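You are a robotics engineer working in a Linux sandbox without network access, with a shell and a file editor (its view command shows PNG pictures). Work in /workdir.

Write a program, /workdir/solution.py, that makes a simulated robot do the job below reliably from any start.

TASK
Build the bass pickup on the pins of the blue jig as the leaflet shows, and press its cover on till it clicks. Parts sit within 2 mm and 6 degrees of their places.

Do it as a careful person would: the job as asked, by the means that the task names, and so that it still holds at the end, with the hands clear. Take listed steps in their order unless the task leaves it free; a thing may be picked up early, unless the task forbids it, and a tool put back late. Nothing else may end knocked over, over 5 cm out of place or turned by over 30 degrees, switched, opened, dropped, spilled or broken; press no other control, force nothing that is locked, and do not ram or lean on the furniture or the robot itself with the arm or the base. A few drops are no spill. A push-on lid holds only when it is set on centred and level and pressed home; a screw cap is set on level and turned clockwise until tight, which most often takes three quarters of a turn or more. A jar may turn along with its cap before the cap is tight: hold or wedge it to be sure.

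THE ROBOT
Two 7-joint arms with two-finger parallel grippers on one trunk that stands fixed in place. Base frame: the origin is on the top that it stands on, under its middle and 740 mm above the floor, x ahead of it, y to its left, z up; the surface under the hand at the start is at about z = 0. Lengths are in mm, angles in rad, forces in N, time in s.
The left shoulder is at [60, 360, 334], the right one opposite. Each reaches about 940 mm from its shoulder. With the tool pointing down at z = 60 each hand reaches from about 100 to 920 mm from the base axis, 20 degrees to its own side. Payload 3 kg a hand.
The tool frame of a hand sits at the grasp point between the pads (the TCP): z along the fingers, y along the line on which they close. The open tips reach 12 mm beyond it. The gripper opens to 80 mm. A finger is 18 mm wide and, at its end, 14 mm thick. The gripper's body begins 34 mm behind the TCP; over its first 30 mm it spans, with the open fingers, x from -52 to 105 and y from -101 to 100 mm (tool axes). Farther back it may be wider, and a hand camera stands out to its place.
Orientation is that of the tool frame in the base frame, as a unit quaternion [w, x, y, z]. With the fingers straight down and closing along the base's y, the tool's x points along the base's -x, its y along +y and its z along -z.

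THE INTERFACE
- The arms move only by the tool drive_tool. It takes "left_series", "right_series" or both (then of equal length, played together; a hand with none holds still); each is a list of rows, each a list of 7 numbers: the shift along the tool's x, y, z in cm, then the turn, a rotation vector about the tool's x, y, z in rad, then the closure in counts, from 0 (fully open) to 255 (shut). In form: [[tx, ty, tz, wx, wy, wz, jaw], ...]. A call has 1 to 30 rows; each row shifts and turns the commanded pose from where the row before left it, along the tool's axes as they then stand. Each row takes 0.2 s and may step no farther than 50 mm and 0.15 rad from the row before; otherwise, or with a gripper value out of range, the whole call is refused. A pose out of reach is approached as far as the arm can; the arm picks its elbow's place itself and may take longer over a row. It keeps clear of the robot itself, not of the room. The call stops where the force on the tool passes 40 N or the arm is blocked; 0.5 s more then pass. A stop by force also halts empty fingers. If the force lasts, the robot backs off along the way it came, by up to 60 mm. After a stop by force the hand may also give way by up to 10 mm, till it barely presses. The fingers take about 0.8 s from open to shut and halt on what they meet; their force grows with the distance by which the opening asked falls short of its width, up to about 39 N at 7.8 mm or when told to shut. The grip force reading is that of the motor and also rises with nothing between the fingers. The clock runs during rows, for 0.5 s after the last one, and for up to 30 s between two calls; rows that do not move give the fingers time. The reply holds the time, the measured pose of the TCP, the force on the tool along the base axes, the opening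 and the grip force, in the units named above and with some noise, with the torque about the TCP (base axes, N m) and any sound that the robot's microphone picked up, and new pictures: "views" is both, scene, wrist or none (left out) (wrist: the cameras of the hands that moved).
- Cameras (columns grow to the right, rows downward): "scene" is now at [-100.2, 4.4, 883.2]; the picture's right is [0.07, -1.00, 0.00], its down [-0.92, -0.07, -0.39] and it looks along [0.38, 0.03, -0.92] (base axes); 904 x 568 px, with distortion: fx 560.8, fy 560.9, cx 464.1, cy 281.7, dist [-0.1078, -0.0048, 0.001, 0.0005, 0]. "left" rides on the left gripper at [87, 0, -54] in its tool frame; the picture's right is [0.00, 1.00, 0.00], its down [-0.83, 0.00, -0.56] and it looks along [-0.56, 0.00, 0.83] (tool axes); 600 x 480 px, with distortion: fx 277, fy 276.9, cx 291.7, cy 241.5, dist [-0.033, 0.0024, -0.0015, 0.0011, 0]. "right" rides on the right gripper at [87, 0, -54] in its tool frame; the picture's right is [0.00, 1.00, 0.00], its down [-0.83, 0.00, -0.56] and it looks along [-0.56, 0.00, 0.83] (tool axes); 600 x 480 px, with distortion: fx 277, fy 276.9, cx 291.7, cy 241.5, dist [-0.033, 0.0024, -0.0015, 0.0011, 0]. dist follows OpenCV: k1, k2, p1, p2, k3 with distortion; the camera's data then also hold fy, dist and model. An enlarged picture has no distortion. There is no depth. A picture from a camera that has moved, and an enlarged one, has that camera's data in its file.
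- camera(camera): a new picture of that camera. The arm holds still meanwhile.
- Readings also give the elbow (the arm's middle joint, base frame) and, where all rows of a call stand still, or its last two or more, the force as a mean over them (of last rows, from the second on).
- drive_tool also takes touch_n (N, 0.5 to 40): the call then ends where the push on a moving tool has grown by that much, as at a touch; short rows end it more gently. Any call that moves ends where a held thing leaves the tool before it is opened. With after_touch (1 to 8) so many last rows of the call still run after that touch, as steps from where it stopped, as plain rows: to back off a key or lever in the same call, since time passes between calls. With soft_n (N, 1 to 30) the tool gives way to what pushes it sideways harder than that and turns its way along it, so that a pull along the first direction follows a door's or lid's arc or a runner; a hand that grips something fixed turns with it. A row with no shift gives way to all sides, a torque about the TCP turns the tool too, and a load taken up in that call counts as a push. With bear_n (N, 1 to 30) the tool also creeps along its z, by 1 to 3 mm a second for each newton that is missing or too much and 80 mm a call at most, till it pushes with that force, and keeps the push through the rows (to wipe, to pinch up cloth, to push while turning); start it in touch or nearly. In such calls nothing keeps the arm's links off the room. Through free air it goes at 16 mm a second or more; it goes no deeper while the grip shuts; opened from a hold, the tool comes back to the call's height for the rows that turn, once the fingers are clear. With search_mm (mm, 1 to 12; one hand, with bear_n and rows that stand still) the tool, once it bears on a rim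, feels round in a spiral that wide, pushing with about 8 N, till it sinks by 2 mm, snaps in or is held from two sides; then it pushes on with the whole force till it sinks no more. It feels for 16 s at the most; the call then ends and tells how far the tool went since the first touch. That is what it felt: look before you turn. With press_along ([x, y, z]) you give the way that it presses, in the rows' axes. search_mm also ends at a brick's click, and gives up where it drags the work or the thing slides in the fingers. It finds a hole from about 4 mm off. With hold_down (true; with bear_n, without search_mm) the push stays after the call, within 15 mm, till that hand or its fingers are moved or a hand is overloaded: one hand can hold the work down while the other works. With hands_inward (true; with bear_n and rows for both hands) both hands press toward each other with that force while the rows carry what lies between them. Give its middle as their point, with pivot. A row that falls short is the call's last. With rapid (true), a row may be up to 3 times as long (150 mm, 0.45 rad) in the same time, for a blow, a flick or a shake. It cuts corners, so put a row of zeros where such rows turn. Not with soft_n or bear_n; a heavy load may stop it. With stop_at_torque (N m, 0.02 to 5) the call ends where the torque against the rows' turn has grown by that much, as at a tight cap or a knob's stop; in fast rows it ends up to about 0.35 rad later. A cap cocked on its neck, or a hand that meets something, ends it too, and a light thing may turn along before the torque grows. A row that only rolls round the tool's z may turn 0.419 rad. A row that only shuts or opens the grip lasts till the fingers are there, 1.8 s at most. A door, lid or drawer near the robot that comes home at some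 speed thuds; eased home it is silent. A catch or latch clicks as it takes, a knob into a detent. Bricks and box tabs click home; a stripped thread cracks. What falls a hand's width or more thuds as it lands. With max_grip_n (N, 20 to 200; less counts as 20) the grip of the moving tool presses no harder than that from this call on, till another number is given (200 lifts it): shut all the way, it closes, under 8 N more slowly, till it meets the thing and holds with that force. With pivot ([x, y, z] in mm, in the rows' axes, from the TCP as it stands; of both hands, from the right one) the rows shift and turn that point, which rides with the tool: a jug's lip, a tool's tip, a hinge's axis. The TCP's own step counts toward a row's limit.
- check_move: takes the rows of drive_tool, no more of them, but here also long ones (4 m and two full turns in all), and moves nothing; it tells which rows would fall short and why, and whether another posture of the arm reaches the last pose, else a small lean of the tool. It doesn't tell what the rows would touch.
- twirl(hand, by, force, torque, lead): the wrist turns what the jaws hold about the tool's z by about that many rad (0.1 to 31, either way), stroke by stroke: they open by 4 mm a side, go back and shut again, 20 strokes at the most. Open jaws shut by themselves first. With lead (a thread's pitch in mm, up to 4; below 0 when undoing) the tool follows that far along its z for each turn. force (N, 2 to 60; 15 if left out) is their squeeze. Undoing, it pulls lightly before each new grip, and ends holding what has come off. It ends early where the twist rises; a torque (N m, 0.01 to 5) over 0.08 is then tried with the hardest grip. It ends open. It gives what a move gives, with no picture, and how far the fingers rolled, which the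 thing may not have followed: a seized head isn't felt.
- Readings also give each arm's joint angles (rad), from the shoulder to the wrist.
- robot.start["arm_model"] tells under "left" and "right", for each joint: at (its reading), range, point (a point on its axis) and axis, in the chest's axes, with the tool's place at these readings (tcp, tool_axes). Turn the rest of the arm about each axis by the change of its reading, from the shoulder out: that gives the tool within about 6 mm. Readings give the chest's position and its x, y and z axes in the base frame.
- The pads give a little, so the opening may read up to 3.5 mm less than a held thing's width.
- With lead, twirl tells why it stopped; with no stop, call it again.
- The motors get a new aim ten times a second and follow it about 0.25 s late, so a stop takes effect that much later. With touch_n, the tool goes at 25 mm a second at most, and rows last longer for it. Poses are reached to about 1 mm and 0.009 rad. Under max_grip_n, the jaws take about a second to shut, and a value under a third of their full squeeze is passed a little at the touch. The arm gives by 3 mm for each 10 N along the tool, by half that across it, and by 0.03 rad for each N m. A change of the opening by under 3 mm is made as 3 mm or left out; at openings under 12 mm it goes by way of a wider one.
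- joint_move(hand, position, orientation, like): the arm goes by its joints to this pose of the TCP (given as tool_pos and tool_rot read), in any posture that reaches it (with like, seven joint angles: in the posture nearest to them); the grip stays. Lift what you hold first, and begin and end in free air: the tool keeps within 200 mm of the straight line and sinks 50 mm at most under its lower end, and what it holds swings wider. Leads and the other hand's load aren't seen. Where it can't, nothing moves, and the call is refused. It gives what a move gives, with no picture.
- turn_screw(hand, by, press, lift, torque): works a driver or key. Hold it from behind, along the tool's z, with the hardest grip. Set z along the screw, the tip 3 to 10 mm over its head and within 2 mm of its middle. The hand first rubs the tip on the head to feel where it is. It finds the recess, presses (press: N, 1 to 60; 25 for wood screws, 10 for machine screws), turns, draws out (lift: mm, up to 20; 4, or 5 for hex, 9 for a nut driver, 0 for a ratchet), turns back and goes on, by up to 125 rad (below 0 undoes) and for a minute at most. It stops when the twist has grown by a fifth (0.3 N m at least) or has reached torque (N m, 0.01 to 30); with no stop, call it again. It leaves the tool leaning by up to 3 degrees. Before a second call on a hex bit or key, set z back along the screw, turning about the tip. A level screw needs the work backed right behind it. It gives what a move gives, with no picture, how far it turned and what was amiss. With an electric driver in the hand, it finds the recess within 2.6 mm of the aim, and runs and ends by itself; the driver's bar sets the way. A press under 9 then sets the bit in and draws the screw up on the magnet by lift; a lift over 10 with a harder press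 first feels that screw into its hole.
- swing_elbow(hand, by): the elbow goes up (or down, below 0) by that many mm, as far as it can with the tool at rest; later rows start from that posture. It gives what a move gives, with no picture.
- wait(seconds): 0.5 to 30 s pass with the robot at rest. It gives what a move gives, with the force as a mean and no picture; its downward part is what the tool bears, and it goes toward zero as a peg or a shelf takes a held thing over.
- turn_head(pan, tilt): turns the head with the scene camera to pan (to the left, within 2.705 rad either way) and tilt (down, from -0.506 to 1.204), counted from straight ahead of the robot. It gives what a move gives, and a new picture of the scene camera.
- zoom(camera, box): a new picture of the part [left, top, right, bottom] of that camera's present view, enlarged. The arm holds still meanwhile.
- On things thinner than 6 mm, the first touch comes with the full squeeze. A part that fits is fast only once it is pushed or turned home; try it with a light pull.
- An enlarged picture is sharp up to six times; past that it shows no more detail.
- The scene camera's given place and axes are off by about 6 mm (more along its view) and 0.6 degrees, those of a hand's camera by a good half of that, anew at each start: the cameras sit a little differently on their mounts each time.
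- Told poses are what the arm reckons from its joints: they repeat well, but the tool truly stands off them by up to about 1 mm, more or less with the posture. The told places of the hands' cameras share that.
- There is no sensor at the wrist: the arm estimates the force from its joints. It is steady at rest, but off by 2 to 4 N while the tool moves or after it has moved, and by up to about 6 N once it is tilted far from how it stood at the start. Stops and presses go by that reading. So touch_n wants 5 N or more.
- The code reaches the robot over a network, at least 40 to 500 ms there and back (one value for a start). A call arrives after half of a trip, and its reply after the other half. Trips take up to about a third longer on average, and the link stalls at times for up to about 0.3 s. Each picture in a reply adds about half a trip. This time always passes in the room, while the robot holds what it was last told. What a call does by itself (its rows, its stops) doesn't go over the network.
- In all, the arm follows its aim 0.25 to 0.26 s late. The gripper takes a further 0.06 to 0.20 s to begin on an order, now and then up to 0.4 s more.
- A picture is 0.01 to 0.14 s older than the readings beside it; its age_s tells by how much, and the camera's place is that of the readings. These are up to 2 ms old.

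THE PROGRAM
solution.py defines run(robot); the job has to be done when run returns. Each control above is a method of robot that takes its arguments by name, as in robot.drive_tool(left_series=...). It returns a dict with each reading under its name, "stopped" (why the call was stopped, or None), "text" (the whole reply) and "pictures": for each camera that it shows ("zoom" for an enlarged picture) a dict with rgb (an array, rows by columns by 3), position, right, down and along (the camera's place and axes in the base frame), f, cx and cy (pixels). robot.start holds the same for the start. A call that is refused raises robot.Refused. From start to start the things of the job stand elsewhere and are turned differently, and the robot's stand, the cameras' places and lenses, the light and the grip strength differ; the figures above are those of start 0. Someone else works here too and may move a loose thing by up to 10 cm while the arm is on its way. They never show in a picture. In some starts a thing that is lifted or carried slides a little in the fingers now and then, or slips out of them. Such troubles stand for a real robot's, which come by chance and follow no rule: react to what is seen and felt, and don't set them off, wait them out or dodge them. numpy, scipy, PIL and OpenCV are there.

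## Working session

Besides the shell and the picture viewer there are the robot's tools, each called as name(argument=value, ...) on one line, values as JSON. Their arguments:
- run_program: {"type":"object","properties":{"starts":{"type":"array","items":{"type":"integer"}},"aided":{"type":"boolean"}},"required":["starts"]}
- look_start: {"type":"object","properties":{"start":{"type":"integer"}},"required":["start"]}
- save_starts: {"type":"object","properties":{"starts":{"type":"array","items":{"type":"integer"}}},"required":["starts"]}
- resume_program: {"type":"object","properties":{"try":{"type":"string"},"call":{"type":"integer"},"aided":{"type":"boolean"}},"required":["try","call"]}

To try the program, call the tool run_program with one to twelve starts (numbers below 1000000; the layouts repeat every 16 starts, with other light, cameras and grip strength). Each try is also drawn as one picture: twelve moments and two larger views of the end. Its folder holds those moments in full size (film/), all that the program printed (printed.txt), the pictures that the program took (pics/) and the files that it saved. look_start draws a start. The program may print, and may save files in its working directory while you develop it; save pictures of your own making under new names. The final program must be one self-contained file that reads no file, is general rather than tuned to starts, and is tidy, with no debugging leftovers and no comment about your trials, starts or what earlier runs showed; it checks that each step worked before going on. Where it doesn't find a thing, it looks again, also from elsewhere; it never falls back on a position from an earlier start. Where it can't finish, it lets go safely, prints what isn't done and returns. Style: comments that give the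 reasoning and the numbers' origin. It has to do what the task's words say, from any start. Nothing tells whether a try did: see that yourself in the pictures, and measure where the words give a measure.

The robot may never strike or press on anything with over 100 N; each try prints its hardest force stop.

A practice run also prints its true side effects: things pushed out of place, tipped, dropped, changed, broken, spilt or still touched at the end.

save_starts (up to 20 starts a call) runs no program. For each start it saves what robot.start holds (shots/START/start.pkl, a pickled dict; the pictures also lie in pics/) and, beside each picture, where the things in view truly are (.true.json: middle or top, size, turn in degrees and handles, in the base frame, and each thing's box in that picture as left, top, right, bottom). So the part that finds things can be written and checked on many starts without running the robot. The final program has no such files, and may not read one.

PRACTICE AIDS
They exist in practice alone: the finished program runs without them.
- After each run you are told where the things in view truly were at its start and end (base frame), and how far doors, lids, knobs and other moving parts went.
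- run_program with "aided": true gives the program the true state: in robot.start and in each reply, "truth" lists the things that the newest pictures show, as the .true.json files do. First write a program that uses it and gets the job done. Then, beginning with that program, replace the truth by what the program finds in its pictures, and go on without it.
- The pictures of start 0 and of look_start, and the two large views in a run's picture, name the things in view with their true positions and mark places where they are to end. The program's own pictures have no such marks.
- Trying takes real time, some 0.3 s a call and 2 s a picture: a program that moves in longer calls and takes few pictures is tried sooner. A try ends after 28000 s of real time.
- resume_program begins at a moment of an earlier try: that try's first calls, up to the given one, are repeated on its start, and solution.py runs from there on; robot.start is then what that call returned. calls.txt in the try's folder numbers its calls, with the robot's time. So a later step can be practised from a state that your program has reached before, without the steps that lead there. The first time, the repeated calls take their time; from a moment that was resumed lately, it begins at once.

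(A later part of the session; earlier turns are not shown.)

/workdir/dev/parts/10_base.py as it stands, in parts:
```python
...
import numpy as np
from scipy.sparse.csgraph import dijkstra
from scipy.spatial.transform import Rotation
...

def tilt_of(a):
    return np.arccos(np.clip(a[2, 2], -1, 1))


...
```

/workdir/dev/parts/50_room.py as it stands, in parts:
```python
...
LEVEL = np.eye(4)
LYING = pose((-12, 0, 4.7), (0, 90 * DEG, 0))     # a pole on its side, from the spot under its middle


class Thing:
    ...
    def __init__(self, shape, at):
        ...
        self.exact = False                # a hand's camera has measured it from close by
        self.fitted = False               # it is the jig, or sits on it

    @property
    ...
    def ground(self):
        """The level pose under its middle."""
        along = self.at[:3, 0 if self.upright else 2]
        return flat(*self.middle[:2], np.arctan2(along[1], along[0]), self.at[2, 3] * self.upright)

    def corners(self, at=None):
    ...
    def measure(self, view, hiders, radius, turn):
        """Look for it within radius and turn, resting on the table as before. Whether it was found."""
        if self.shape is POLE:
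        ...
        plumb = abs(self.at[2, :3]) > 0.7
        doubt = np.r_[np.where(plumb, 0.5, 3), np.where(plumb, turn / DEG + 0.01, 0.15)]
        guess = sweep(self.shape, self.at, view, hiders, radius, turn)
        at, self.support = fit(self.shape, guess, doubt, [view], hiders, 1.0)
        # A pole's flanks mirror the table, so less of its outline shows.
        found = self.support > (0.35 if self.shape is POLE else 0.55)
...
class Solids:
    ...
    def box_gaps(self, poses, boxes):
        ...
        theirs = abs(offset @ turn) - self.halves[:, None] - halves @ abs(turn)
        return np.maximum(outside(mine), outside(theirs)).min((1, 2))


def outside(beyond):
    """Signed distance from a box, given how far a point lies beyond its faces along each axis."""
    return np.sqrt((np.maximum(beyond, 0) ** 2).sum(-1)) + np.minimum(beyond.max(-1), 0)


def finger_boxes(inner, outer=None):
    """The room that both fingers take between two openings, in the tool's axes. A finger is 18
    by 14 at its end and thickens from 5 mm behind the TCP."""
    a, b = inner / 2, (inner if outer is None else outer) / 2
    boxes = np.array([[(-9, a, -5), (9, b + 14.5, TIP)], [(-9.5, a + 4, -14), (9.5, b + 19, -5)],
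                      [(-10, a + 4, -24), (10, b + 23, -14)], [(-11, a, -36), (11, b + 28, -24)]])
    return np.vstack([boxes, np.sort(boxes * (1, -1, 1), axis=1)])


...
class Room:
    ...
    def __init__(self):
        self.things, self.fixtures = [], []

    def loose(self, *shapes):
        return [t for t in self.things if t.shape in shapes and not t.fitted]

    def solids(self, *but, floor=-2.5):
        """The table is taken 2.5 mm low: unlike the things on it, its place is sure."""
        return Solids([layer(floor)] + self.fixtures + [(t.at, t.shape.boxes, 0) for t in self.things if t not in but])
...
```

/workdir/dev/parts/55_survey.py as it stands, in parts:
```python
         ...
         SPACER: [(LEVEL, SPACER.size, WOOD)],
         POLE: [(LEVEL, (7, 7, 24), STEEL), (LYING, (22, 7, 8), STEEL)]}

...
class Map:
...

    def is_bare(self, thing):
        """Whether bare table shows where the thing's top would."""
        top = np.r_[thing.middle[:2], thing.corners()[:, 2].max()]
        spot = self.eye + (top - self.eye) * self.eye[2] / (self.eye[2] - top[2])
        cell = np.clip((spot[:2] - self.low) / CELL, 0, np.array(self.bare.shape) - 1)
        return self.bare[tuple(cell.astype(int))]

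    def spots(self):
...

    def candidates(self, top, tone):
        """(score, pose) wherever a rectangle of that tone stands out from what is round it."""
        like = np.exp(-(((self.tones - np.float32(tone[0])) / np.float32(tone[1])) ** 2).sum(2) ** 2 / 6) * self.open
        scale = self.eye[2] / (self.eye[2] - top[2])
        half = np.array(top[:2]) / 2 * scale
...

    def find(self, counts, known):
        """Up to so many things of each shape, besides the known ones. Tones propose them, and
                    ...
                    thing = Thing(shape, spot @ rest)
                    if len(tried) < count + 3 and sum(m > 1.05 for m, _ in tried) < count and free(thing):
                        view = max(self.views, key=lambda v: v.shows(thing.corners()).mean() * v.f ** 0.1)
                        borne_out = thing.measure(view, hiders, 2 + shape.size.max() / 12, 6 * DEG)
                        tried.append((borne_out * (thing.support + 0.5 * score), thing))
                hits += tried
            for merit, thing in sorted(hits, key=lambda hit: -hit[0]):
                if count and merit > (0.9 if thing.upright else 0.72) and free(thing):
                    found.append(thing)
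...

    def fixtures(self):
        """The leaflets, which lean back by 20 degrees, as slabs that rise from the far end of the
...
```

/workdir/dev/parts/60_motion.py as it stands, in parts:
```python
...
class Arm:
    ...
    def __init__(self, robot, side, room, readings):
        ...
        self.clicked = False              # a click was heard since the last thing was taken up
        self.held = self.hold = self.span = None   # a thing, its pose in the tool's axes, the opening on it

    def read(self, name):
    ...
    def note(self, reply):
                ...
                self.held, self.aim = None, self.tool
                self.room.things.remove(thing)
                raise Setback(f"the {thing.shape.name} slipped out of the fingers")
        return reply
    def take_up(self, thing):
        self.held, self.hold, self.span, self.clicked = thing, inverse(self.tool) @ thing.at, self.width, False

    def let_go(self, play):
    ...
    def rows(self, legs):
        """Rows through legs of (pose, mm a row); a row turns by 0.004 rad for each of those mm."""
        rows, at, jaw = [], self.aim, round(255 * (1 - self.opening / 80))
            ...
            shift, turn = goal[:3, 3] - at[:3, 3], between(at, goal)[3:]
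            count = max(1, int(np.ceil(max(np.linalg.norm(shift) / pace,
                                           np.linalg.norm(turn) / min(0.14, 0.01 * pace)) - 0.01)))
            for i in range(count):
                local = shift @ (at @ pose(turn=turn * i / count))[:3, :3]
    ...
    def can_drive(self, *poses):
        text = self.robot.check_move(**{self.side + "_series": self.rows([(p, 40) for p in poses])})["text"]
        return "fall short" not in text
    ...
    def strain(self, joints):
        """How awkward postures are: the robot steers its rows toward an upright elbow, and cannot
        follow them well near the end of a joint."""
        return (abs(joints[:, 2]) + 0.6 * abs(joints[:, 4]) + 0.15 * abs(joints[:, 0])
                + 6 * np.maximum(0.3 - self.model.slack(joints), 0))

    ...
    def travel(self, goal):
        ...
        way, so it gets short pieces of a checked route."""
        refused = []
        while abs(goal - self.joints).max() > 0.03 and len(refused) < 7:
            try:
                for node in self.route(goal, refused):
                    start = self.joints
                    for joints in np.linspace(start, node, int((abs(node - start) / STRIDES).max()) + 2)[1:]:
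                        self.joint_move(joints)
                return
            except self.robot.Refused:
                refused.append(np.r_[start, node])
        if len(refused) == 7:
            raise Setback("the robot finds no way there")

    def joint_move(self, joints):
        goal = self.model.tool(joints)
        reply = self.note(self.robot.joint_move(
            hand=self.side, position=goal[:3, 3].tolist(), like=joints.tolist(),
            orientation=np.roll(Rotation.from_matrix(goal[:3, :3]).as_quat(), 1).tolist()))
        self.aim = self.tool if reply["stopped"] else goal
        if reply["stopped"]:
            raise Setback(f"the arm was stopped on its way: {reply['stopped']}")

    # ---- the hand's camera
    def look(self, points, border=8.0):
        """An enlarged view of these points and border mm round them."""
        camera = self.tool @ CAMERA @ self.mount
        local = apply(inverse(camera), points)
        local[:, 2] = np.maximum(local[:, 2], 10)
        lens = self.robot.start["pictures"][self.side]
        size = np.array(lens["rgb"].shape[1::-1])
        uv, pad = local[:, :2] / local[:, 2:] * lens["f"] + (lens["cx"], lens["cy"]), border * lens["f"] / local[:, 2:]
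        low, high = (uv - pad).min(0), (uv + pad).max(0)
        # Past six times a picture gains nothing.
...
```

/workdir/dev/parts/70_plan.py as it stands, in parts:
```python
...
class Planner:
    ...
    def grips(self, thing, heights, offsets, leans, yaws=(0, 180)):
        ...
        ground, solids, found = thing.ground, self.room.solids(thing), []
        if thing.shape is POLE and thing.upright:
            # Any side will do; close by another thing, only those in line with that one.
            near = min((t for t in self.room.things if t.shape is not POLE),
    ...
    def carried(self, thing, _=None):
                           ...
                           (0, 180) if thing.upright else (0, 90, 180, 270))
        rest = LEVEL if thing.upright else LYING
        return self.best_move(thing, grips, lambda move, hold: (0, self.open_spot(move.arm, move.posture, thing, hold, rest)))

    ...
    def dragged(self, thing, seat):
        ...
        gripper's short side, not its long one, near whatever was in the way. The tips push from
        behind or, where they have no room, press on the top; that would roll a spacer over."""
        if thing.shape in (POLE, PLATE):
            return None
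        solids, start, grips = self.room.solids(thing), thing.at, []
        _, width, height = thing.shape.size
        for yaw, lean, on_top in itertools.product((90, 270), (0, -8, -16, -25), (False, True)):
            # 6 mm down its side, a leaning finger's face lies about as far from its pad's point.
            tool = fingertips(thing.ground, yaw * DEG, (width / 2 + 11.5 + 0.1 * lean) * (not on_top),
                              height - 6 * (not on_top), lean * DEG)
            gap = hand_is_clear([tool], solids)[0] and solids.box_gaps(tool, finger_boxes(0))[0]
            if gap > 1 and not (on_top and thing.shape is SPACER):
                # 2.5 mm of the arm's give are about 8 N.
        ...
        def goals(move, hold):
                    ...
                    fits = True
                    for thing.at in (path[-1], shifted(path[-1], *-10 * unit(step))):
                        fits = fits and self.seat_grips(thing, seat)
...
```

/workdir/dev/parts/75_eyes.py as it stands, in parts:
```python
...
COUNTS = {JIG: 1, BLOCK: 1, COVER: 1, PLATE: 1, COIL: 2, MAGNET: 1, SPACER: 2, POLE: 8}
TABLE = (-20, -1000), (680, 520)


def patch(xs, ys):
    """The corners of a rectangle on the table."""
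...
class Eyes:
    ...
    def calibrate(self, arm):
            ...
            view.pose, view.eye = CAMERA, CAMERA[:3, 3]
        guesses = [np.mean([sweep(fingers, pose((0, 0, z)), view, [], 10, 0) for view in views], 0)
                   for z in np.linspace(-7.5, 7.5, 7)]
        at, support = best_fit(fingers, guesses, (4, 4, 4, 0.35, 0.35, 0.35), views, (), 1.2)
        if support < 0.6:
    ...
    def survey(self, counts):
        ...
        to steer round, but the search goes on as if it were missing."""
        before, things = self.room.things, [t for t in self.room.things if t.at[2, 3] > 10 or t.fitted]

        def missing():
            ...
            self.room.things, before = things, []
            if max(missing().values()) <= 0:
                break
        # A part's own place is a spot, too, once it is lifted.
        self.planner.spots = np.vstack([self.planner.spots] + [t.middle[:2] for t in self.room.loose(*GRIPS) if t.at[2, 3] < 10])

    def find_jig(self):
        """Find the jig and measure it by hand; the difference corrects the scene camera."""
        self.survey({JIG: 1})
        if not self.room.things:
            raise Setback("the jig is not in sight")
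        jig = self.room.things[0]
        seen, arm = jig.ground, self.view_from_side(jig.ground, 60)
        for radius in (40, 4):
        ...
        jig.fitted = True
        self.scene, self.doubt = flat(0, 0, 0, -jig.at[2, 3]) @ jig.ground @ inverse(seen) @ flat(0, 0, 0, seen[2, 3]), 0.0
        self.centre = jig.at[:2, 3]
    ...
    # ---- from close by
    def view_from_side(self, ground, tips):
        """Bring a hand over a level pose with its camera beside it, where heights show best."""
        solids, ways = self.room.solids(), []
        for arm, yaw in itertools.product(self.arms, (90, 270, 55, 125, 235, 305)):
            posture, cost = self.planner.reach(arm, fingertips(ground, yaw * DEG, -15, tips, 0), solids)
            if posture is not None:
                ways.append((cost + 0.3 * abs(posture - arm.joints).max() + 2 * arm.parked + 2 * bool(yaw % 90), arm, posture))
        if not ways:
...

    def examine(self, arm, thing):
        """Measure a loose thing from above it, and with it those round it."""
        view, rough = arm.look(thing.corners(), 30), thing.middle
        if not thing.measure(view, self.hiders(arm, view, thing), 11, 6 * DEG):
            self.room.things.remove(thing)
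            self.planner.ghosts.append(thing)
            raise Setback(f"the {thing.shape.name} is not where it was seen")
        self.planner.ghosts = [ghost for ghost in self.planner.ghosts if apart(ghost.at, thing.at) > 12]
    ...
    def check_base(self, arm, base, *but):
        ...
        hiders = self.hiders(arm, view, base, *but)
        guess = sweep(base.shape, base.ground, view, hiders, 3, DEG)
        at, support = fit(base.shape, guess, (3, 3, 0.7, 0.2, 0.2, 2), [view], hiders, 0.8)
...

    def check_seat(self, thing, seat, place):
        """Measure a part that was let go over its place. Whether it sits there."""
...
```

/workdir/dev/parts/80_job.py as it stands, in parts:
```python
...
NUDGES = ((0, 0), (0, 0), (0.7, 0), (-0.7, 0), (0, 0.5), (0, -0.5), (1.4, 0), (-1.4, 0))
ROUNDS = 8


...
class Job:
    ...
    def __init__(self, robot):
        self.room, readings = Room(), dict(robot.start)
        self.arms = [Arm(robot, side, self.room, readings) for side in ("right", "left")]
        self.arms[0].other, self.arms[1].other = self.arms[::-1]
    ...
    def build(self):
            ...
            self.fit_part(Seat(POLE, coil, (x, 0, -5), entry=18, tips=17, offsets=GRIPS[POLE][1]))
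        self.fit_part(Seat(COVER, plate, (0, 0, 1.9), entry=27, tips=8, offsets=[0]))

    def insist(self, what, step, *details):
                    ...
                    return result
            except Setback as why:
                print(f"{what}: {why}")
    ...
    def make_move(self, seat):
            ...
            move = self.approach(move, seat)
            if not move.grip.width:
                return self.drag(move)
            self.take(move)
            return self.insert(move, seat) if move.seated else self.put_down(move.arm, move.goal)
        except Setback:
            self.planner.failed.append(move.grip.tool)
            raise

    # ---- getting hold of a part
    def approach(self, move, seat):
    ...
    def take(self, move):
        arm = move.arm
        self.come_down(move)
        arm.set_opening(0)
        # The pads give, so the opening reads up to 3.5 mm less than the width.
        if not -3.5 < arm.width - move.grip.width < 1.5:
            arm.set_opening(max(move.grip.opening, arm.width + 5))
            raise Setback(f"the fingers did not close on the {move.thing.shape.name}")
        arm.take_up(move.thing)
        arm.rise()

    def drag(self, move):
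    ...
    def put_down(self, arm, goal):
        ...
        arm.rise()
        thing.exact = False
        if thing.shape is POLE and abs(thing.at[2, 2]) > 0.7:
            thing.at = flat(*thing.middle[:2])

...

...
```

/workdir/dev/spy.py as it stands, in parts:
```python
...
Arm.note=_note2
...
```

```bash
cd /workdir && cp -r dev/parts /tmp/parts_023 && cat > /tmp/e.py <<'E'
exec(open('/workdir/dev/ed.py').read())
sub('10','from scipy.sparse.csgraph','from scipy.optimize import linprog\nfrom scipy.sparse.csgraph')
sub('10','''def tilt_of(a):
    return np.arccos(np.clip(a[2, 2], -1, 1))
''','''def level(a):
    """Pose a without its tilt."""
    return flat(*a[:2, 3], yaw_of(a), a[2, 3])
''')
# ---- room
sub('50','''LYING = pose((-12, 0, 4.7), (0, 90 * DEG, 0))     # a pole on its side, from the spot under its middle
''','''

def lying(shape):
    """The pose of a part that has fallen on its side, from the spot under its middle."""
    _, width, height = shape.size
    if shape is POLE:
        return pose((-height / 2, 0, width / 2), (0, 90 * DEG, 0))
    return pose((0, height / 2, width / 2), (90 * DEG, 0, 0))
''')
sub('50','''        self.fitted = False               # it is the jig, or sits on it
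''','''        self.fitted = False               # it is the jig, or sits at its place on it
        self.perched = False              # it lies on other things, at any height and tilt
''')
sub('50','''        """The level pose under its middle."""
        along = self.at[:3, 0 if self.upright else 2]
        return flat(*self.middle[:2], np.arctan2(along[1], along[0]), self.at[2, 3] * self.upright)
''','''        """The pose under its middle, in the plane that it rests on."""
        return self.at if self.upright else self.at @ inverse(lying(self.shape))
''')
sub('50','''resting on the table as before. Whether it was found."""''','''resting as before. Whether it was found."""''')
sub('50','''        doubt = np.r_[np.where(plumb, 0.5, 3), np.where(plumb, turn / DEG + 0.01, 0.15)]
        guess = sweep(self.shape, self.at, view, hiders, radius, turn)
        at, self.support = fit(self.shape, guess, doubt, [view], hiders, 1.0)
''','''        height, tilt, reach = (3, 4, 2.0) if self.perched else (0.5, 0.15, 1.0)
        doubt = np.r_[np.where(plumb, height, 3), np.where(plumb, turn / DEG + 0.01, tilt)]
        guess = sweep(self.shape, self.at, view, hiders, radius, turn)
        at, self.support = fit(self.shape, guess, doubt, [view], hiders, reach)
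''')
sub('50','''        return np.maximum(outside(mine), outside(theirs)).min((1, 2))
''','''        return np.maximum(outside(mine), outside(theirs)).min((1, 2))

    def settled(self, spot, length, width):
        """Where a rectangle comes to rest that falls on a level pose: on that plane over all the
        boxes under it which is lowest at its middle."""
        feet = np.array([(x, y, 0) for x in np.linspace(-0.48, 0.48, 15) * length
                         for y in np.linspace(-0.45, 0.45, 3) * width])
        heights = np.arange(-0.5, 50)
        probes = [(x, y, z, 0) for x, y, _ in apply(spot, feet) for z in heights]
        inside = self.ball_gaps(np.array(probes)[:, None]).reshape(len(feet), -1) < 0
        tops = (inside * (heights + 0.5)).max(1)
        # Nothing stays on a slope of more than 0.8; a narrow thing rolls level instead.
        slopes = [(-0.8, 0.8), (-0.8, 0.8) if width > 10 else (0, 0), (0, None)]
        a, b, z = linprog((0, 0, 1), -(feet + (0, 0, 1)), -tops, bounds=slopes).x
        return spot @ pose((0, 0, z), (np.arctan(b), -np.arctan(a), 0))
''')
sub('50','''        self.things, self.fixtures = [], []
''','''        self.things, self.fixtures = [], []
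        self.fallen = set()               # the shapes of parts that fell out of a hand

    def lose(self, thing):
        self.things = [t for t in self.things if t is not thing]
        self.fallen.add(thing.shape)
''')
# ---- survey
sub('55','(LYING, (22, 7, 8), STEEL)]}','(lying(POLE), (22, 7, 8), STEEL)]}')
sub('55','''    def is_bare(self, thing):
        """Whether bare table shows where the thing's top would."""
        top = np.r_[thing.middle[:2], thing.corners()[:, 2].max()]
        spot = self.eye + (top - self.eye) * self.eye[2] / (self.eye[2] - top[2])
        cell = np.clip((spot[:2] - self.low) / CELL, 0, np.array(self.bare.shape) - 1)
        return self.bare[tuple(cell.astype(int))]
''','''    def cells(self, points):
        """Where the map shows these points."""
        spots = self.eye + (points - self.eye) * self.eye[2] / (self.eye[2] - points[..., 2:])
        return np.int32(np.clip((spots[..., :2] - self.low) / CELL, 0, np.array(self.bare.shape) - 1))

    def is_bare(self, thing):
        """Whether bare table shows where the thing's top would."""
        return self.bare[tuple(self.cells(np.r_[thing.middle[:2], thing.corners()[:, 2].max()]))]
''')
sub('55','''    def candidates(self, top, tone):
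        """(score, pose) wherever a rectangle of that tone stands out from what is round it."""
        like = np.exp(-(((self.tones - np.float32(tone[0])) / np.float32(tone[1])) ** 2).sum(2) ** 2 / 6) * self.open
''','''    def candidates(self, top, tone, masks=()):
        """(score, pose) wherever a rectangle of that tone stands out from what is round it, but
        for where the things in masks show."""
        like = np.exp(-(((self.tones - np.float32(tone[0])) / np.float32(tone[1])) ** 2).sum(2) ** 2 / 6) * self.open
        for thing in masks:
            cv2.fillConvexPoly(like, cv2.convexHull(self.cells(thing.corners())[:, ::-1].copy()), 0)
''')
sub('55','''    def find(self, counts, known):''','''    def merit(self, thing, score, hiders):
        """How well a proposed thing's outline and its tone's score bear it out; above 0 will do."""
        view = max(self.views, key=lambda v: v.shows(thing.corners()).mean() * v.f ** 0.1)
        found = thing.measure(view, hiders, 2 + thing.shape.size.max() / 12, 6 * DEG)
        # A lying pole is little more than a gleam.
        return found * (thing.support + 0.5 * score) - (0.72 if thing.shape is POLE and not thing.upright else 0.9)

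    def find(self, counts, known):''')
sub('55','''sum(m > 1.05 for m, _ in tried) < count and free(thing):
                        view = max(self.views, key=lambda v: v.shows(thing.corners()).mean() * v.f ** 0.1)
                        borne_out = thing.measure(view, hiders, 2 + shape.size.max() / 12, 6 * DEG)
                        tried.append((borne_out * (thing.support + 0.5 * score), thing))
''','''sum(m > 0.15 for m, _ in tried) < count and free(thing):
                        tried.append((self.merit(thing, score, hiders), thing))
''')
sub('55','''if count and merit > (0.9 if thing.upright else 0.72) and free(thing):''','''if count and merit > 0 and free(thing):''')
sub('55','''    def fixtures(self):''','''    def find_fallen(self, shape, known):
        """A part that came to rest on its side or on other things, or None. It lies somewhere
        along the sight line to what its tone proposes, and at the height at which it would settle there."""
        looks, (length, width, height), tone = LOOKS[shape], shape.size, LOOKS[shape][0][2]
        if tone is DARK:
            looks = looks + [(lying(shape), (length, height, width), tone)]
        bodies = [(t.at, t.shape.boxes) for t in known]
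        solids, best = Solids([layer(0)] + [(*body, 0) for body in bodies]), (0, None)
        for rest, top, _ in looks:
            alike = [t for t in known if LOOKS[t.shape][0][2] is tone]
            for score, spot in sorted(self.candidates(top, tone, alike), key=lambda c: -c[0])[:4]:
                slant = (self.eye - spot[:3, 3])[:2] / self.eye[2]
                for lift in range(0, 48, 4):
                    ground = solids.settled(shifted(spot, *slant * lift), *top[:2])
                    if abs(ground[2, 3] - lift) < 3:
                        thing = Thing(shape, ground @ rest)
                        thing.perched = ground[2, 3] > 0.5
                        best = max(best, (self.merit(thing, score, self.hiders + bodies), thing), key=lambda b: b[0])
        return best[1]

    def fixtures(self):''')
# ---- motion
sub('60','''        self.held = self.hold = self.span = None   # a thing, its pose in the tool's axes, the opening on it
''','''        self.held = self.hold = None      # a thing, and its pose in the tool's axes
        self.span = self.rest = None      # the opening on it, and how it stood on its ground
''')
sub('60','''                self.room.things.remove(thing)
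''','''                self.room.lose(thing)
''')
sub('60','''        self.held, self.hold, self.span, self.clicked = thing, inverse(self.tool) @ thing.at, self.width, False
''','''        self.held, self.hold, self.clicked = thing, inverse(self.tool) @ thing.at, False
        self.span, self.rest = self.width, inverse(thing.ground) @ thing.at
''')
sub('60','turns by 0.004 rad','turns by 0.01 rad')
sub('60','''            count = max(1, int(np.ceil(max(np.linalg.norm(shift) / pace,
                                           np.linalg.norm(turn) / min(0.14, 0.01 * pace)) - 0.01)))
''','''            count = int(max(np.linalg.norm(shift), 100 * np.linalg.norm(turn)) / pace - 0.01) + 1
''')
sub('60','''[(p, 40) for p in poses]''','''[(at, np.inf) for at in poses]''')
sub('60','''        follow them well near the end of a joint."""
        return (abs(joints[:, 2]) + 0.6 * abs(joints[:, 4]) + 0.15 * abs(joints[:, 0])
''','''        follow them well near the end of a joint; it refuses a wrist rolled over and bent back."""
        return (abs(joints[:, 2]) + 0.6 * abs(joints[:, 4]) + 0.15 * abs(joints[:, 0])
                + 4 * (abs(joints[:, 4]) > 1.4) * (joints[:, 5] < 0.05)
''')
s=open(P+'60_motion.py').read()
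a=s.index('        refused = []\n        while abs(goal'); b=s.index("    # ---- the hand's camera")
s=s[:a]+'''        refused = []
        while abs(goal - self.joints).max() > 0.03:
            if len(refused) == 7:
                raise Setback("the robot finds no way there")
            for node in self.route(goal, refused):
                start = self.joints
                pieces = np.linspace(start, node, int((abs(node - start) / STRIDES).max()) + 2)[1:]
                if not all(map(self.stride, pieces)):
                    refused.append(np.r_[start, node])
                    break
            else:
                return

    def stride(self, joints):
        """Go one piece of a route, if the robot will. joint_move wants more room round the arms'
        bases than rows do, so rows along the same line take over where it refuses."""
        goal = self.model.tool(joints)
        try:
            reply = self.note(self.robot.joint_move(
                hand=self.side, position=goal[:3, 3].tolist(), like=joints.tolist(),
                orientation=np.roll(Rotation.from_matrix(goal[:3, :3]).as_quat(), 1).tolist()))
            self.aim = self.tool if reply["stopped"] else goal
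        except self.robot.Refused:
            line = [self.model.tool(step) for step in np.linspace(self.joints, joints, 7)[1:]]
            if not self.can_drive(*line):
                return False
            reply = self.drive(*[(at, 12) for at in line])
        if reply["stopped"]:
            raise Setback(f"the arm was stopped on its way: {reply['stopped']}")
        return True

'''+s[b:]
open(P+'60_motion.py','w').write(s)
# ---- plan
sub('70','''        if thing.shape is POLE and thing.upright:
''','''        if thing.shape is not POLE and not thing.upright:
            return []
        if thing.shape is POLE and thing.upright:
''')
sub('70','''        rest = LEVEL if thing.upright else LYING
''','''        rest = inverse(thing.ground) @ thing.at
''')
sub('70','''        behind or, where they have no room, press on the top; that would roll a spacer over."""
        if thing.shape in (POLE, PLATE):
            return None
        solids, start, grips = self.room.solids(thing), thing.at, []
        _, width, height = thing.shape.size
''','''        behind or, where they have no room, press on the top. A push also tips a part off its
        narrow side. A spacer is nearly square: only a press rolls it over, and always does."""
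        if thing.shape in (POLE, PLATE):
            return None
        solids, start, grips = self.room.solids(thing), thing.at, []
        ground, stand_in = flat(*thing.middle[:2], yaw_of(start)), copy.copy(thing)
        side = apply(inverse(ground), thing.corners())[:, 1].max()
        top = thing.middle[2] + thing.shape.size[1 + thing.upright] / 2
''')
sub('70','''            tool = fingertips(thing.ground, yaw * DEG, (width / 2 + 11.5 + 0.1 * lean) * (not on_top),
                              height - 6 * (not on_top), lean * DEG)
''','''            offset, tips = (0, top) if on_top else (side + 11.5 + 0.1 * lean, top - 6)
            tool = fingertips(ground, yaw * DEG, offset, tips, lean * DEG)
''')
sub('70','''not (on_top and thing.shape is SPACER):''','''(thing.shape is not SPACER or on_top != thing.upright):''')
sub('70',''', stand_in = flat(*thing.middle[:2], yaw_of(start)), copy.copy(thing)''',''' = flat(*thing.middle[:2], yaw_of(start))''')
sub('70','''for thing.at in (path[-1], shifted(path[-1], *-10 * unit(step))):''','''for thing.at in (shifted(ground, *step), shifted(ground, *step - 10 * unit(step))):''')
sub('70','''thing.shape.size[1 + thing.upright]''','''thing.shape.size[2 if thing.upright else 1]''')
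# ---- eyes
sub('75','''        guesses = [np.mean([sweep(fingers, pose((0, 0, z)), view, [], 10, 0) for view in views], 0)
                   for z in np.linspace(-7.5, 7.5, 7)]
''','''        # Its told place is off by about 2 mm across its view and 5 mm along it: search five times that.
        guesses = [np.mean([sweep(fingers, pose(along * CAMERA[:3, 2]), view, [], 12, 0) for view in views], 0)
                   for along in np.arange(-24, 25, 3)]
''')
sub('75','''        before, things = self.room.things, [t for t in self.room.things if t.at[2, 3] > 10 or t.fitted]
''','''        before, tables = self.room.things, []
        things = [t for t in before if t.perched or t.fitted]
''')
sub('75','''            if max(missing().values()) <= 0:
                break
''','''            if max(missing().values()) <= 0:
                break
            tables.append(table)
        for table, shape in itertools.product(tables, self.room.fallen):
            sure = [t for t in things if t.shape is not shape or not self.planner.doubted(t)]
            thing = missing()[shape] > 0 and table.find_fallen(shape, sure)
            if thing:
                self.room.things = things = sure + [thing]
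                self.planner.ghosts = [ghost for ghost in self.planner.ghosts if ghost.shape is not shape]
''')
sub('75','''        self.planner.spots = np.vstack([self.planner.spots] + [t.middle[:2] for t in self.room.loose(*GRIPS) if t.at[2, 3] < 10])
''','''        own = [t.middle[:2] for t in self.room.loose(*GRIPS) if not t.perched]
        self.planner.spots = np.vstack([self.planner.spots, *own])
''')
sub('75','seen, arm = jig.ground, self.view_from_side(jig.ground, 60)','seen, arm = level(jig.at), self.view_from_side(jig, 60)')
sub('75','@ jig.ground @ inverse(seen)','@ level(jig.at) @ inverse(seen)')
sub('75','''    def view_from_side(self, ground, tips):
        """Bring a hand over a level pose with its camera beside it, where heights show best."""
        solids, ways = self.room.solids(), []
        for arm, yaw in itertools.product(self.arms, (90, 270, 55, 125, 235, 305)):
            posture, cost = self.planner.reach(arm, fingertips(ground, yaw * DEG, -15, tips, 0), solids)
''','''    def view_from_side(self, thing, tips, yaws=SQUARE + ASLANT):
        """Bring a hand over a thing with its camera beside it, where heights show best."""
        solids, ways = self.room.solids(), []
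        for arm, yaw in itertools.product(self.arms, yaws):
            posture, cost = self.planner.reach(arm, fingertips(level(thing.at), yaw * DEG, -15, tips, 0), solids)
''')
sub('75','2 * bool(yaw % 90), arm','2 * (yaw in ASLANT), arm')
sub('75','''TABLE = (-20, -1000), (680, 520)
''','''TABLE = (-20, -1000), (680, 520)
# From where a camera may look at a thing's long side, in degrees round it.
SQUARE, ASLANT = (90, 270), (55, 125, 235, 305)
''')
sub('75','''        if not thing.measure(view, self.hiders(arm, view, thing), 11, 6 * DEG):
            self.room.things.remove(thing)
            self.planner.ghosts.append(thing)
            raise Setback''','''        if not any(thing.measure(view, self.hiders(arm, view, thing), radius, 6 * DEG) for radius in (11, 25)):
            self.disbelieve(thing)
            raise Setback''')
sub('75','''    def examine(self, arm, thing):''','''    def disbelieve(self, thing):
        self.room.things.remove(thing)
        self.planner.ghosts.append(thing)

    def examine(self, arm, thing):''')
sub('75','sweep(base.shape, base.ground, view','sweep(base.shape, level(base.at), view')
s=open(P+'75_eyes.py').read()
s=s[:s.index('    def check_seat')]+'''    def check_seat(self, thing, seat):
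        """Measure a part that was let go over its place, and again from elsewhere if it seems
        off. Whether it sits there: a rim that it may have caught on lifts one end by 3 mm or more."""
        thing.at, thing.perched, shown = seat.base.at @ pose(seat.place), True, False
        doubt = (0.3, 0.3, 2, 1, 1, 0.01) if thing.shape is POLE else (0.6, 0.3, 1.5, 0.5, 2, 0.3)
        for yaws in (SQUARE + ASLANT, ASLANT):
            arm = self.view_from_side(seat.base, 15, yaws)
            self.check_base(arm, seat.base)
            goal = seat.base.at @ pose(seat.place)
            guesses = [shifted(goal, z=z) for z in np.arange(0, seat.entry + 2, 2)]
            view = arm.look(np.vstack([thing.corners(at) for at in guesses]), 5)
            hiders = self.hiders(arm, view, thing)
            at, support = fit(thing.shape, goal, doubt, [view], hiders, 1.2)
            if support < 0.8:
                raised = best_fit(thing.shape, guesses, doubt, [view], hiders, 2.0)
                at, support = raised if raised[1] > support + 0.08 else (at, support)
            if support > 0.55:
                thing.at, shown = at, True
                if apart(at, goal) < 1.8 and abs(thing.corners() - thing.corners(goal))[:, 2].max() < 2:
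                    return True
        if not shown and not thing.fitted:
            self.room.lose(thing)
        return False
'''
open(P+'75_eyes.py','w').write(s)
# ---- job
sub('80','''        self.room, readings = Room(), dict(robot.start)
''','''        self.robot, self.room, readings = robot, Room(), dict(robot.start)
''')
sub('80','''        self.fit_part(Seat(COVER, plate, (0, 0, 1.9), entry=27, tips=8, offsets=[0]))
''','''        seat = Seat(COVER, plate, (0, 0, 1.9), entry=27, tips=8, offsets=[0])
        self.insist("checking the cover", self.eyes.check_seat, self.fit_part(seat), seat)
''')
sub('80','except Setback as why:','except (Setback, self.robot.Refused) as why:')
sub('80','''            arm.set_opening(max(move.grip.opening, arm.width + 5))
            raise Setback(f"the fingers did not close on the {move.thing.shape.name}")
        arm.take_up(move.thing)
''','''            arm.set_opening(max(move.grip.opening, arm.width + 5))
            self.eyes.disbelieve(thing)
            raise Setback(f"the fingers did not close on the {thing.shape.name}")
        arm.take_up(thing)
''')
sub('80','''        arm = move.arm
        self.come_down(move)
        arm.set_opening(0)''','''        arm, thing = move.arm, move.thing
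        self.come_down(move)
        arm.set_opening(0)''')
sub('80','''        self.planner.failed.append(move.grip.tool)
        self.stale = True
''','''        self.planner.failed.append(move.grip.tool)
        self.room.lose(move.thing)
        self.stale = True
''')
sub('80','''        thing.exact = False
        if thing.shape is POLE and abs(thing.at[2, 2]) > 0.7:
            thing.at = flat(*thing.middle[:2])
''','''        stands = thing.shape is POLE and abs(goal[2, 2]) > 0.7
        thing.at, thing.exact, thing.perched = flat(*thing.middle[:2]) if stands else goal, False, False
''')
s=open(P+'80_job.py').read()
a=s.index('    def insert('); b=s.index('    def clear_hands')
s=s[:a]+'''    def lower(self, move, seat):
        """Lower the held part into its seat, as far as the fingers have room. Whether it got there."""
        arm, thing, base = move.arm, move.thing, seat.base
        place = inverse(base.at) @ move.goal
        self.carry(arm, shifted(move.goal, z=seat.entry / 2))
        for nudge in NUDGES:
            self.eyes.check_hold(arm)
            self.eyes.check_base(arm, base)
            goal = base.at @ flat(*nudge) @ place
            tool, heights = goal @ inverse(arm.hold), np.arange(0, seat.entry, 0.25)
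            room = self.room.solids(thing).box_gaps([shifted(tool, z=z) for z in heights],
                                                    finger_boxes(move.grip.width, move.grip.width + PLAY))
            low = heights[np.argmax(room > min(0.4, room.max() - 0.01))]
            arm.drive((shifted(tool, z=seat.entry + 15), 5), (shifted(tool, z=seat.entry + 2), 4),
                      (shifted(tool, z=low), 1.5), touch_n=12)
            short = thing.at[2, 3] - goal[2, 3] - low
            if thing.shape is COVER and short < 4.5:
                arm.drive(*[(arm.aim, 1)] * 12, bear_n=28)
            if arm.clicked if thing.shape is COVER else short < 1.6:
                return
            arm.rise()
        raise Setback(f"the {thing.shape.name} does not go in")

    def insert(self, move, seat):
        arm, thing = move.arm, move.thing
        try:
            self.lower(move, seat)
            arm.let_go(PLAY)
        except Setback:
            # A part that slips out right over its seat may well have fallen into it.
            if arm.held or thing.shape is COVER or apart(thing.at, move.goal) > 5:
                raise
            self.room.things.append(thing)
        arm.rise()
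        # A cover that has clicked is never taken again: the pickup would come off the jig with it.
        thing.fitted = thing.shape is COVER or self.eyes.check_seat(thing, seat)
        if not thing.fitted:
            raise Setback(f"the {thing.shape.name} does not sit at its place")
        return thing

'''+s[b:]
s=s.replace('''the fingers have room. Whether it got there."""''','''the fingers have room."""''')
open(P+'80_job.py','w').write(s)
sub('80','ROUNDS = 8\n','PLAY = 5.0\nROUNDS = 8\n')
sub('80','''                rest = LEVEL if abs(arm.held.at[2, 2]) > 0.7 else LYING
                goal = self.planner.open_spot(arm, arm.joints, arm.held, arm.hold, rest)
''','''                goal = self.planner.open_spot(arm, arm.joints, arm.held, arm.hold, arm.rest)
''')
sub('/workdir/dev/spy.py',"lambda s,r,dt,t,seat,place: print('  SEAT',t.shape.name,r,d6(seat.base.at@place,t.at)))","lambda s,r,dt,t,seat: print('  SEAT',t.shape.name,r,d6(seat.base.at@pose(seat.place),t.at)))\n_wrap(Map,'find_fallen',lambda s,t,dt,shape,k: print(' FALLEN',shape.name,t and (p6(t.at),t.support),'%.1fs'%dt))")
sub('/workdir/dev/spy.py',"'check_seat','find')]\n    if 'find' in who or","'check_seat','merit')]\n    if 'merit' in who or")
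E
python3 /tmp/e.py && grep -n "LYING\|tilt_of\|\.ground" dev/parts/*.py | cut -c1-150; cat dev/s5.py
```

```text
dev/parts/60_motion.py:64:        self.span, self.rest = self.width, inverse(thing.ground) @ thing.at
dev/parts/70_plan.py:54:        ground, solids, found = thing.ground, self.room.solids(thing), []
dev/parts/70_plan.py:150:        rest = inverse(thing.ground) @ thing.at
__n=__name__; __name__='x'
exec(open('/workdir/dev/s4.py').read())
import os
class FakeRobot:
    def __init__(s,rd): s.start=rd
def world(n):
    f='/workdir/dev/cache%d.pkl'%n
    if not os.path.exists(f):
        M=make(n); F=M.find({**COUNTS,POLE:8},[]); T=[t for t in truth(n) if t['name'] in NAMES]
        off=np.median([min((f.middle[:2]-t['centre'][:2] for t in T if NAMES[t['name']] is f.shape),key=np.linalg.norm) for f in F if f.shape not in(JIG,BLOCK,POLE)],0)
        D=flat(*-off); things=[]
        for t in T: things.append((NAMES[t['name']].name,flat(*t['centre'][:2],t['yaw']*DEG)@(LYING if t['tilt']>45 else LEVEL)))
        for t in F:
            t.at=D@t.at
            if not t.upright and t.support>.43 and t.middle[0]>20 and abs(t.middle[1])<380:
                for i,(nm,a) in enumerate(things):
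                    if nm=='pole' and np.hypot(*(Thing(POLE,a).middle-t.middle)[:2])<10: things[i]=('pole',flat(*Thing(POLE,a).middle[:2],yaw_of(t.ground))@LYING)
            if t.upright and t.support>.6 and abs(t.middle[1])<450 and not any(nm==t.shape.name and np.hypot(*(Thing(t.shape,a).middle-t.middle)[:2])<12 for nm,a in things) and not (t.shape is POLE and t.middle[1]>300): things.append((t.shape.name,flat(*t.at[:2,3],yaw_of(t.at))))
        if not any(nm=='block' for nm,_ in things): things.append(('block',flat(F[0].at[0,3]-90,F[0].at[1,3]-160,np.pi/2)))
        fx=[(D@a,b,d) for a,b,d in M.fixtures()]
        ok=cv2.erode(np.uint8(M.bare),np.ones((15,15)))[::16,::16]>0
        pickle.dump((things,fx,M.places[::16,::16][ok][:,:2]-off,log(n)['rd']),open(f,'wb'))
    things,fx,spots,rd=pickle.load(open(f,'rb'))
    SH={s.name:s for s in COUNTS}
    room=Room(); room.fixtures=fx; room.things=[Thing(SH[nm],a) for nm,a in things]
    arms=[Arm(FakeRobot(rd),s,room,dict(rd)) for s in('left','right')]; arms[0].other,arms[1].other=arms[1],arms[0]
    P=Planner(room,arms); P.spots=spots
    return room,arms,P
def seats(jig):
    plate=yield Seat(PLATE,jig,(0,0,19.3),9,4,[-38])
    for s in SIDES: yield Seat(SPACER,plate,(0,s*20.95,1.9),12.5,3.6,[0,20,-20])
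    yield Seat(MAGNET,plate,(0,0,1.9),12.5,5,[0,20,-20])
    c1=yield Seat(COIL,plate,(0,-12.2,9.8),4.6,6,[0,19,-19])
    c2=yield Seat(COIL,plate,(0,12.2,9.8),13,10,[0,19,-19])
    for c in(c1,c2):
        for x in POLE_XS: yield Seat(POLE,c,(x,0,-5),18,17,GRIPS[POLE][1])
    yield Seat(COVER,plate,(0,0,1.9),27,8,[0])
def lean_of(T): return np.arcsin(T[2,0])/DEG
if __n=='__main__':
  for n in map(int,sys.argv[1:]):
    room,arms,P=world(n); jig=room.loose(JIG)[0]; jig.fitted=True; g=seats(jig); th=None; out=[]; T0=time.time()
    while True:
        try: seat=g.send(th)
        except StopIteration: break
        for k in range(6):
            t0=time.time()
            try: m=P.next_move(seat)
            except Setback as e:
                out.append('\n     <<%s %.0fs>>'%(e,time.time()-t0)); th=(room.loose(seat.shape) or [Thing(POLE,LEVEL)])[0]; break
            th=m.thing
            if m.seated: out.append('%s%s%.1f'%(seat.shape.name[0],m.arm.side[0].upper(),m.cost)); break
            out.append('\n     <%s %s%s: %s %s lean %.0f cost %.1f to %s tilt %.0f %.0fs>'%(th.shape.name,th.middle[:2].round(),'' if th.upright else ' LYING','carry' if m.grip.width else 'DRAG z%.0f'%(m.grip.tool[2,3]-th.shape.size[2]),m.arm.side,lean_of(m.grip.tool),m.cost,m.goal[:2,3].round(),tilt_of(m.goal)/DEG,time.time()-t0))
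            out.append('yaw %.0f fix %.0f near %s'%(yaw_of(th.ground)/DEG,Solids([(a,b,0) for a,b,_ in room.fixtures]).box_gaps(th.at,th.shape.boxes)[0],sorted((round(Solids([(t.at,t.shape.boxes,0)]).box_gaps(th.at,th.shape.boxes)[0]),t.shape.name) for t in room.things if t is not th)[:2]))
            th.at=m.goal
            if th.shape is POLE and abs(th.at[2,2])>.7: th.at=flat(*th.middle[:2])
        th.at=seat.base.at@pose(seat.place); th.fitted=True
    print(n%16,'%.0fs'%(time.time()-T0),*out,flush=True)
```

```bash
cd /workdir && cat > /tmp/e.py <<'E'
exec(open('/workdir/dev/ed.py').read())
sub('80','''        arm.take_up(thing)
        arm.rise()
''','''        # Only its width tells a spacer that lies on its side: 7.8 reads as 6.5, and 6.8 as 5.5.
        if thing.shape is SPACER and arm.width > 6:
            thing.at = thing.at @ lying(SPACER)
            arm.set_opening(move.grip.opening)
        else:
            arm.take_up(thing)
        arm.rise()
''')
sub('80','''            if not move.grip.width:
                return self.drag(move)
            self.take(move)
            return self.insert(move, seat) if move.seated else self.put_down(move.arm, move.goal)
''','''            (self.take if move.grip.width else self.drag)(move)
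            if move.arm.held:
                return self.insert(move, seat) if move.seated else self.put_down(move.arm, move.goal)
''')
s=open('/workdir/dev/spy.py').read()
a=s.index("SPY['snaps']=[]"); b=s.index('_run=run')
s=s[:a]+s[b:]
s=s[:s.index("        st=dict(robot.start)")]
open('/workdir/dev/spy.py','w').write(s)
s=open('/workdir/dev/s5.py').read().replace('LYING)','lying(POLE))').replace('LYING if','lying(POLE) if').replace("tilt_of(m.goal)","np.arccos(np.clip(m.goal[2,2],-1,1))")
open('/workdir/dev/s5.py','w').write(s)
E
python3 /tmp/e.py; (for a in "16 17 18 19" "20 21 22 23" "24 25 26 27" "28 29 30 31"; do python3 dev/s5.py $a > /tmp/s5_${a:0:2}.txt 2>&1 & done; wait); cat /tmp/s5_*.txt | sed -E 's/ [bsmcp][LR][0-9.]+//g; s/yaw -?[0-9]+ fix.*//' | cut -c1-130; nproc
```

```text
0 27s 
     <magnet [ 493. -178.]: DRAG z7 right lean -8 cost 1.6 to [ 438. -182.] tilt 0 2s> 
     <pole [  78. -246.]: carry right lean 60 cost 3.5 to [237.  -9.] tilt 0 4s> 
1 24s 
     <spacer [ 510. -105.]: DRAG z9 left lean -25 cost 2.5 to [ 440. -107.] tilt 0 1s> 
     <cover [462. 162.]: DRAG z6 left lean -0 cost 1.0 to [437. 159.] tilt 0 2s> 
2 17s 
     <<no loose pole is in sight 0s>>
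3 21s 
     <pole [ 373. -219.] LYING: carry left lean 51 cost 4.3 to [326.  92.] tilt 6 1s> 
4 30s 
     <magnet [ 490. -251.]: DRAG z7 right lean -8 cost 1.2 to [ 435. -253.] tilt 0 2s> 
     <coil [461. 147.]: DRAG z6 left lean -0 cost 0.7 to [436. 143.] tilt 0 1s> 
     <cover [ 257. -136.]: carry left lean -0 cost 1.1 to [336.  97.] tilt 0 3s> 
5 27s 
     <spacer [ 457. -216.]: carry right lean 15 cost 1.9 to [204.  97.] tilt 0 2s> 
     <pole [ 205. -325.]: carry left lean -28 cost 2.2 to [276. 121.] tilt 0 4s> 
6 33s 
     <magnet [ 159. -475.]: carry right lean 55 cost 3.0 to [310. -70.] tilt 0 1s> 
     <pole [ 149. -413.]: carry right lean 60 cost 3.9 to [310. -70.] tilt 0 5s> 
     <pole [ 539. -664.]: carry right lean 45 cost 2.4 to [ 262. -118.] tilt 0 4s> 
     <cover [ 476. -203.]: DRAG z12 right lean -0 cost 2.2 to [ 421. -202.] tilt 0 1s> 
7 10s 
     <spacer [ 488. -123.]: DRAG z6 right lean -0 cost 1.0 to [ 449. -116.] tilt 0 0s> 
     <magnet [ 481. -236.]: carry right lean 45 cost 2.8 to [159.  68.] tilt 0 0s> 
8 26s 
     <spacer [ 459. -272.]: carry right lean -0 cost 1.4 to [210. -18.] tilt 0 3s> 
     <pole [ 123. -105.] LYING: carry right lean 51 cost 2.9 to [234. -66.] tilt 6 1s> 
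     <cover [474.  37.]: DRAG z7 left lean -8 cost 1.5 to [434.  41.] tilt 0 2s> 
9 26s 
     <spacer [ 494. -172.]: DRAG z8 right lean -16 cost 1.7 to [ 441. -188.] tilt 0 1s> 
     <pole [ 202. -320.]: carry left lean -28 cost 2.2 to [298. 127.] tilt 0 4s> 
10 28s 
     <spacer [ 481. -177.]: DRAG z6 right lean -0 cost 0.8 to [ 443. -190.] tilt 0 1s> 
     <pole [111. -46.]: carry left lean -28 cost 2.3 to [291. 117.] tilt 0 4s> 
     <pole [ 149. -258.]: carry left lean -28 cost 2.5 to [291. 117.] tilt 0 5s> 
11 15s 
     <magnet [  71. -124.]: carry left lean 30 cost 2.4 to [175. 157.] tilt 0 1s> 
     <cover [403. -12.]: DRAG z6 right lean -0 cost 0.7 to [378. -14.] tilt 0 1s> 
12 25s 
     <pole [ 426. -169.] LYING: carry right lean -0 cost 0.9 to [ 244. -117.] tilt 90 4s> 
     <pole [ 255. -111.] LYING: carry right lean 51 cost 2.7 to [279. -87.] tilt 6 1s> 
     <<no loose pole is in sight 0s>> 
     <<no loose pole is in sight 0s>> 
     <<no loose pole is in sight 0s>>
13 28s 
     <pole [ 294. -339.] LYING: carry left lean -0 cost 1.5 to [340. 168.] tilt 90 3s> 
     <pole [  40. -114.] LYING: carry right lean -0 cost 8.3 to [120. -92.] tilt 90 1s> 
     <pole [130. -86.] LYING: carry right lean 51 cost 2.9 to [322.  34.] tilt 6 1s> 
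     <pole [346. 178.] LYING: carry left lean 51 cost 3.2 to [298.  82.] tilt 6 1s> 
14 16s
15 19s 
     <spacer [473. -43.]: DRAG z6 right lean -0 cost 0.7 to [448. -45.] tilt 0 1s> 
2
```

```bash
cd /workdir && python3 dev/build.py dev/spy.py && python3 -c "
import ast;ast.parse(open('solution.py').read())" && (python3 -m pyflakes solution.py 2>/dev/null | head)
```

```text
(no output)
```

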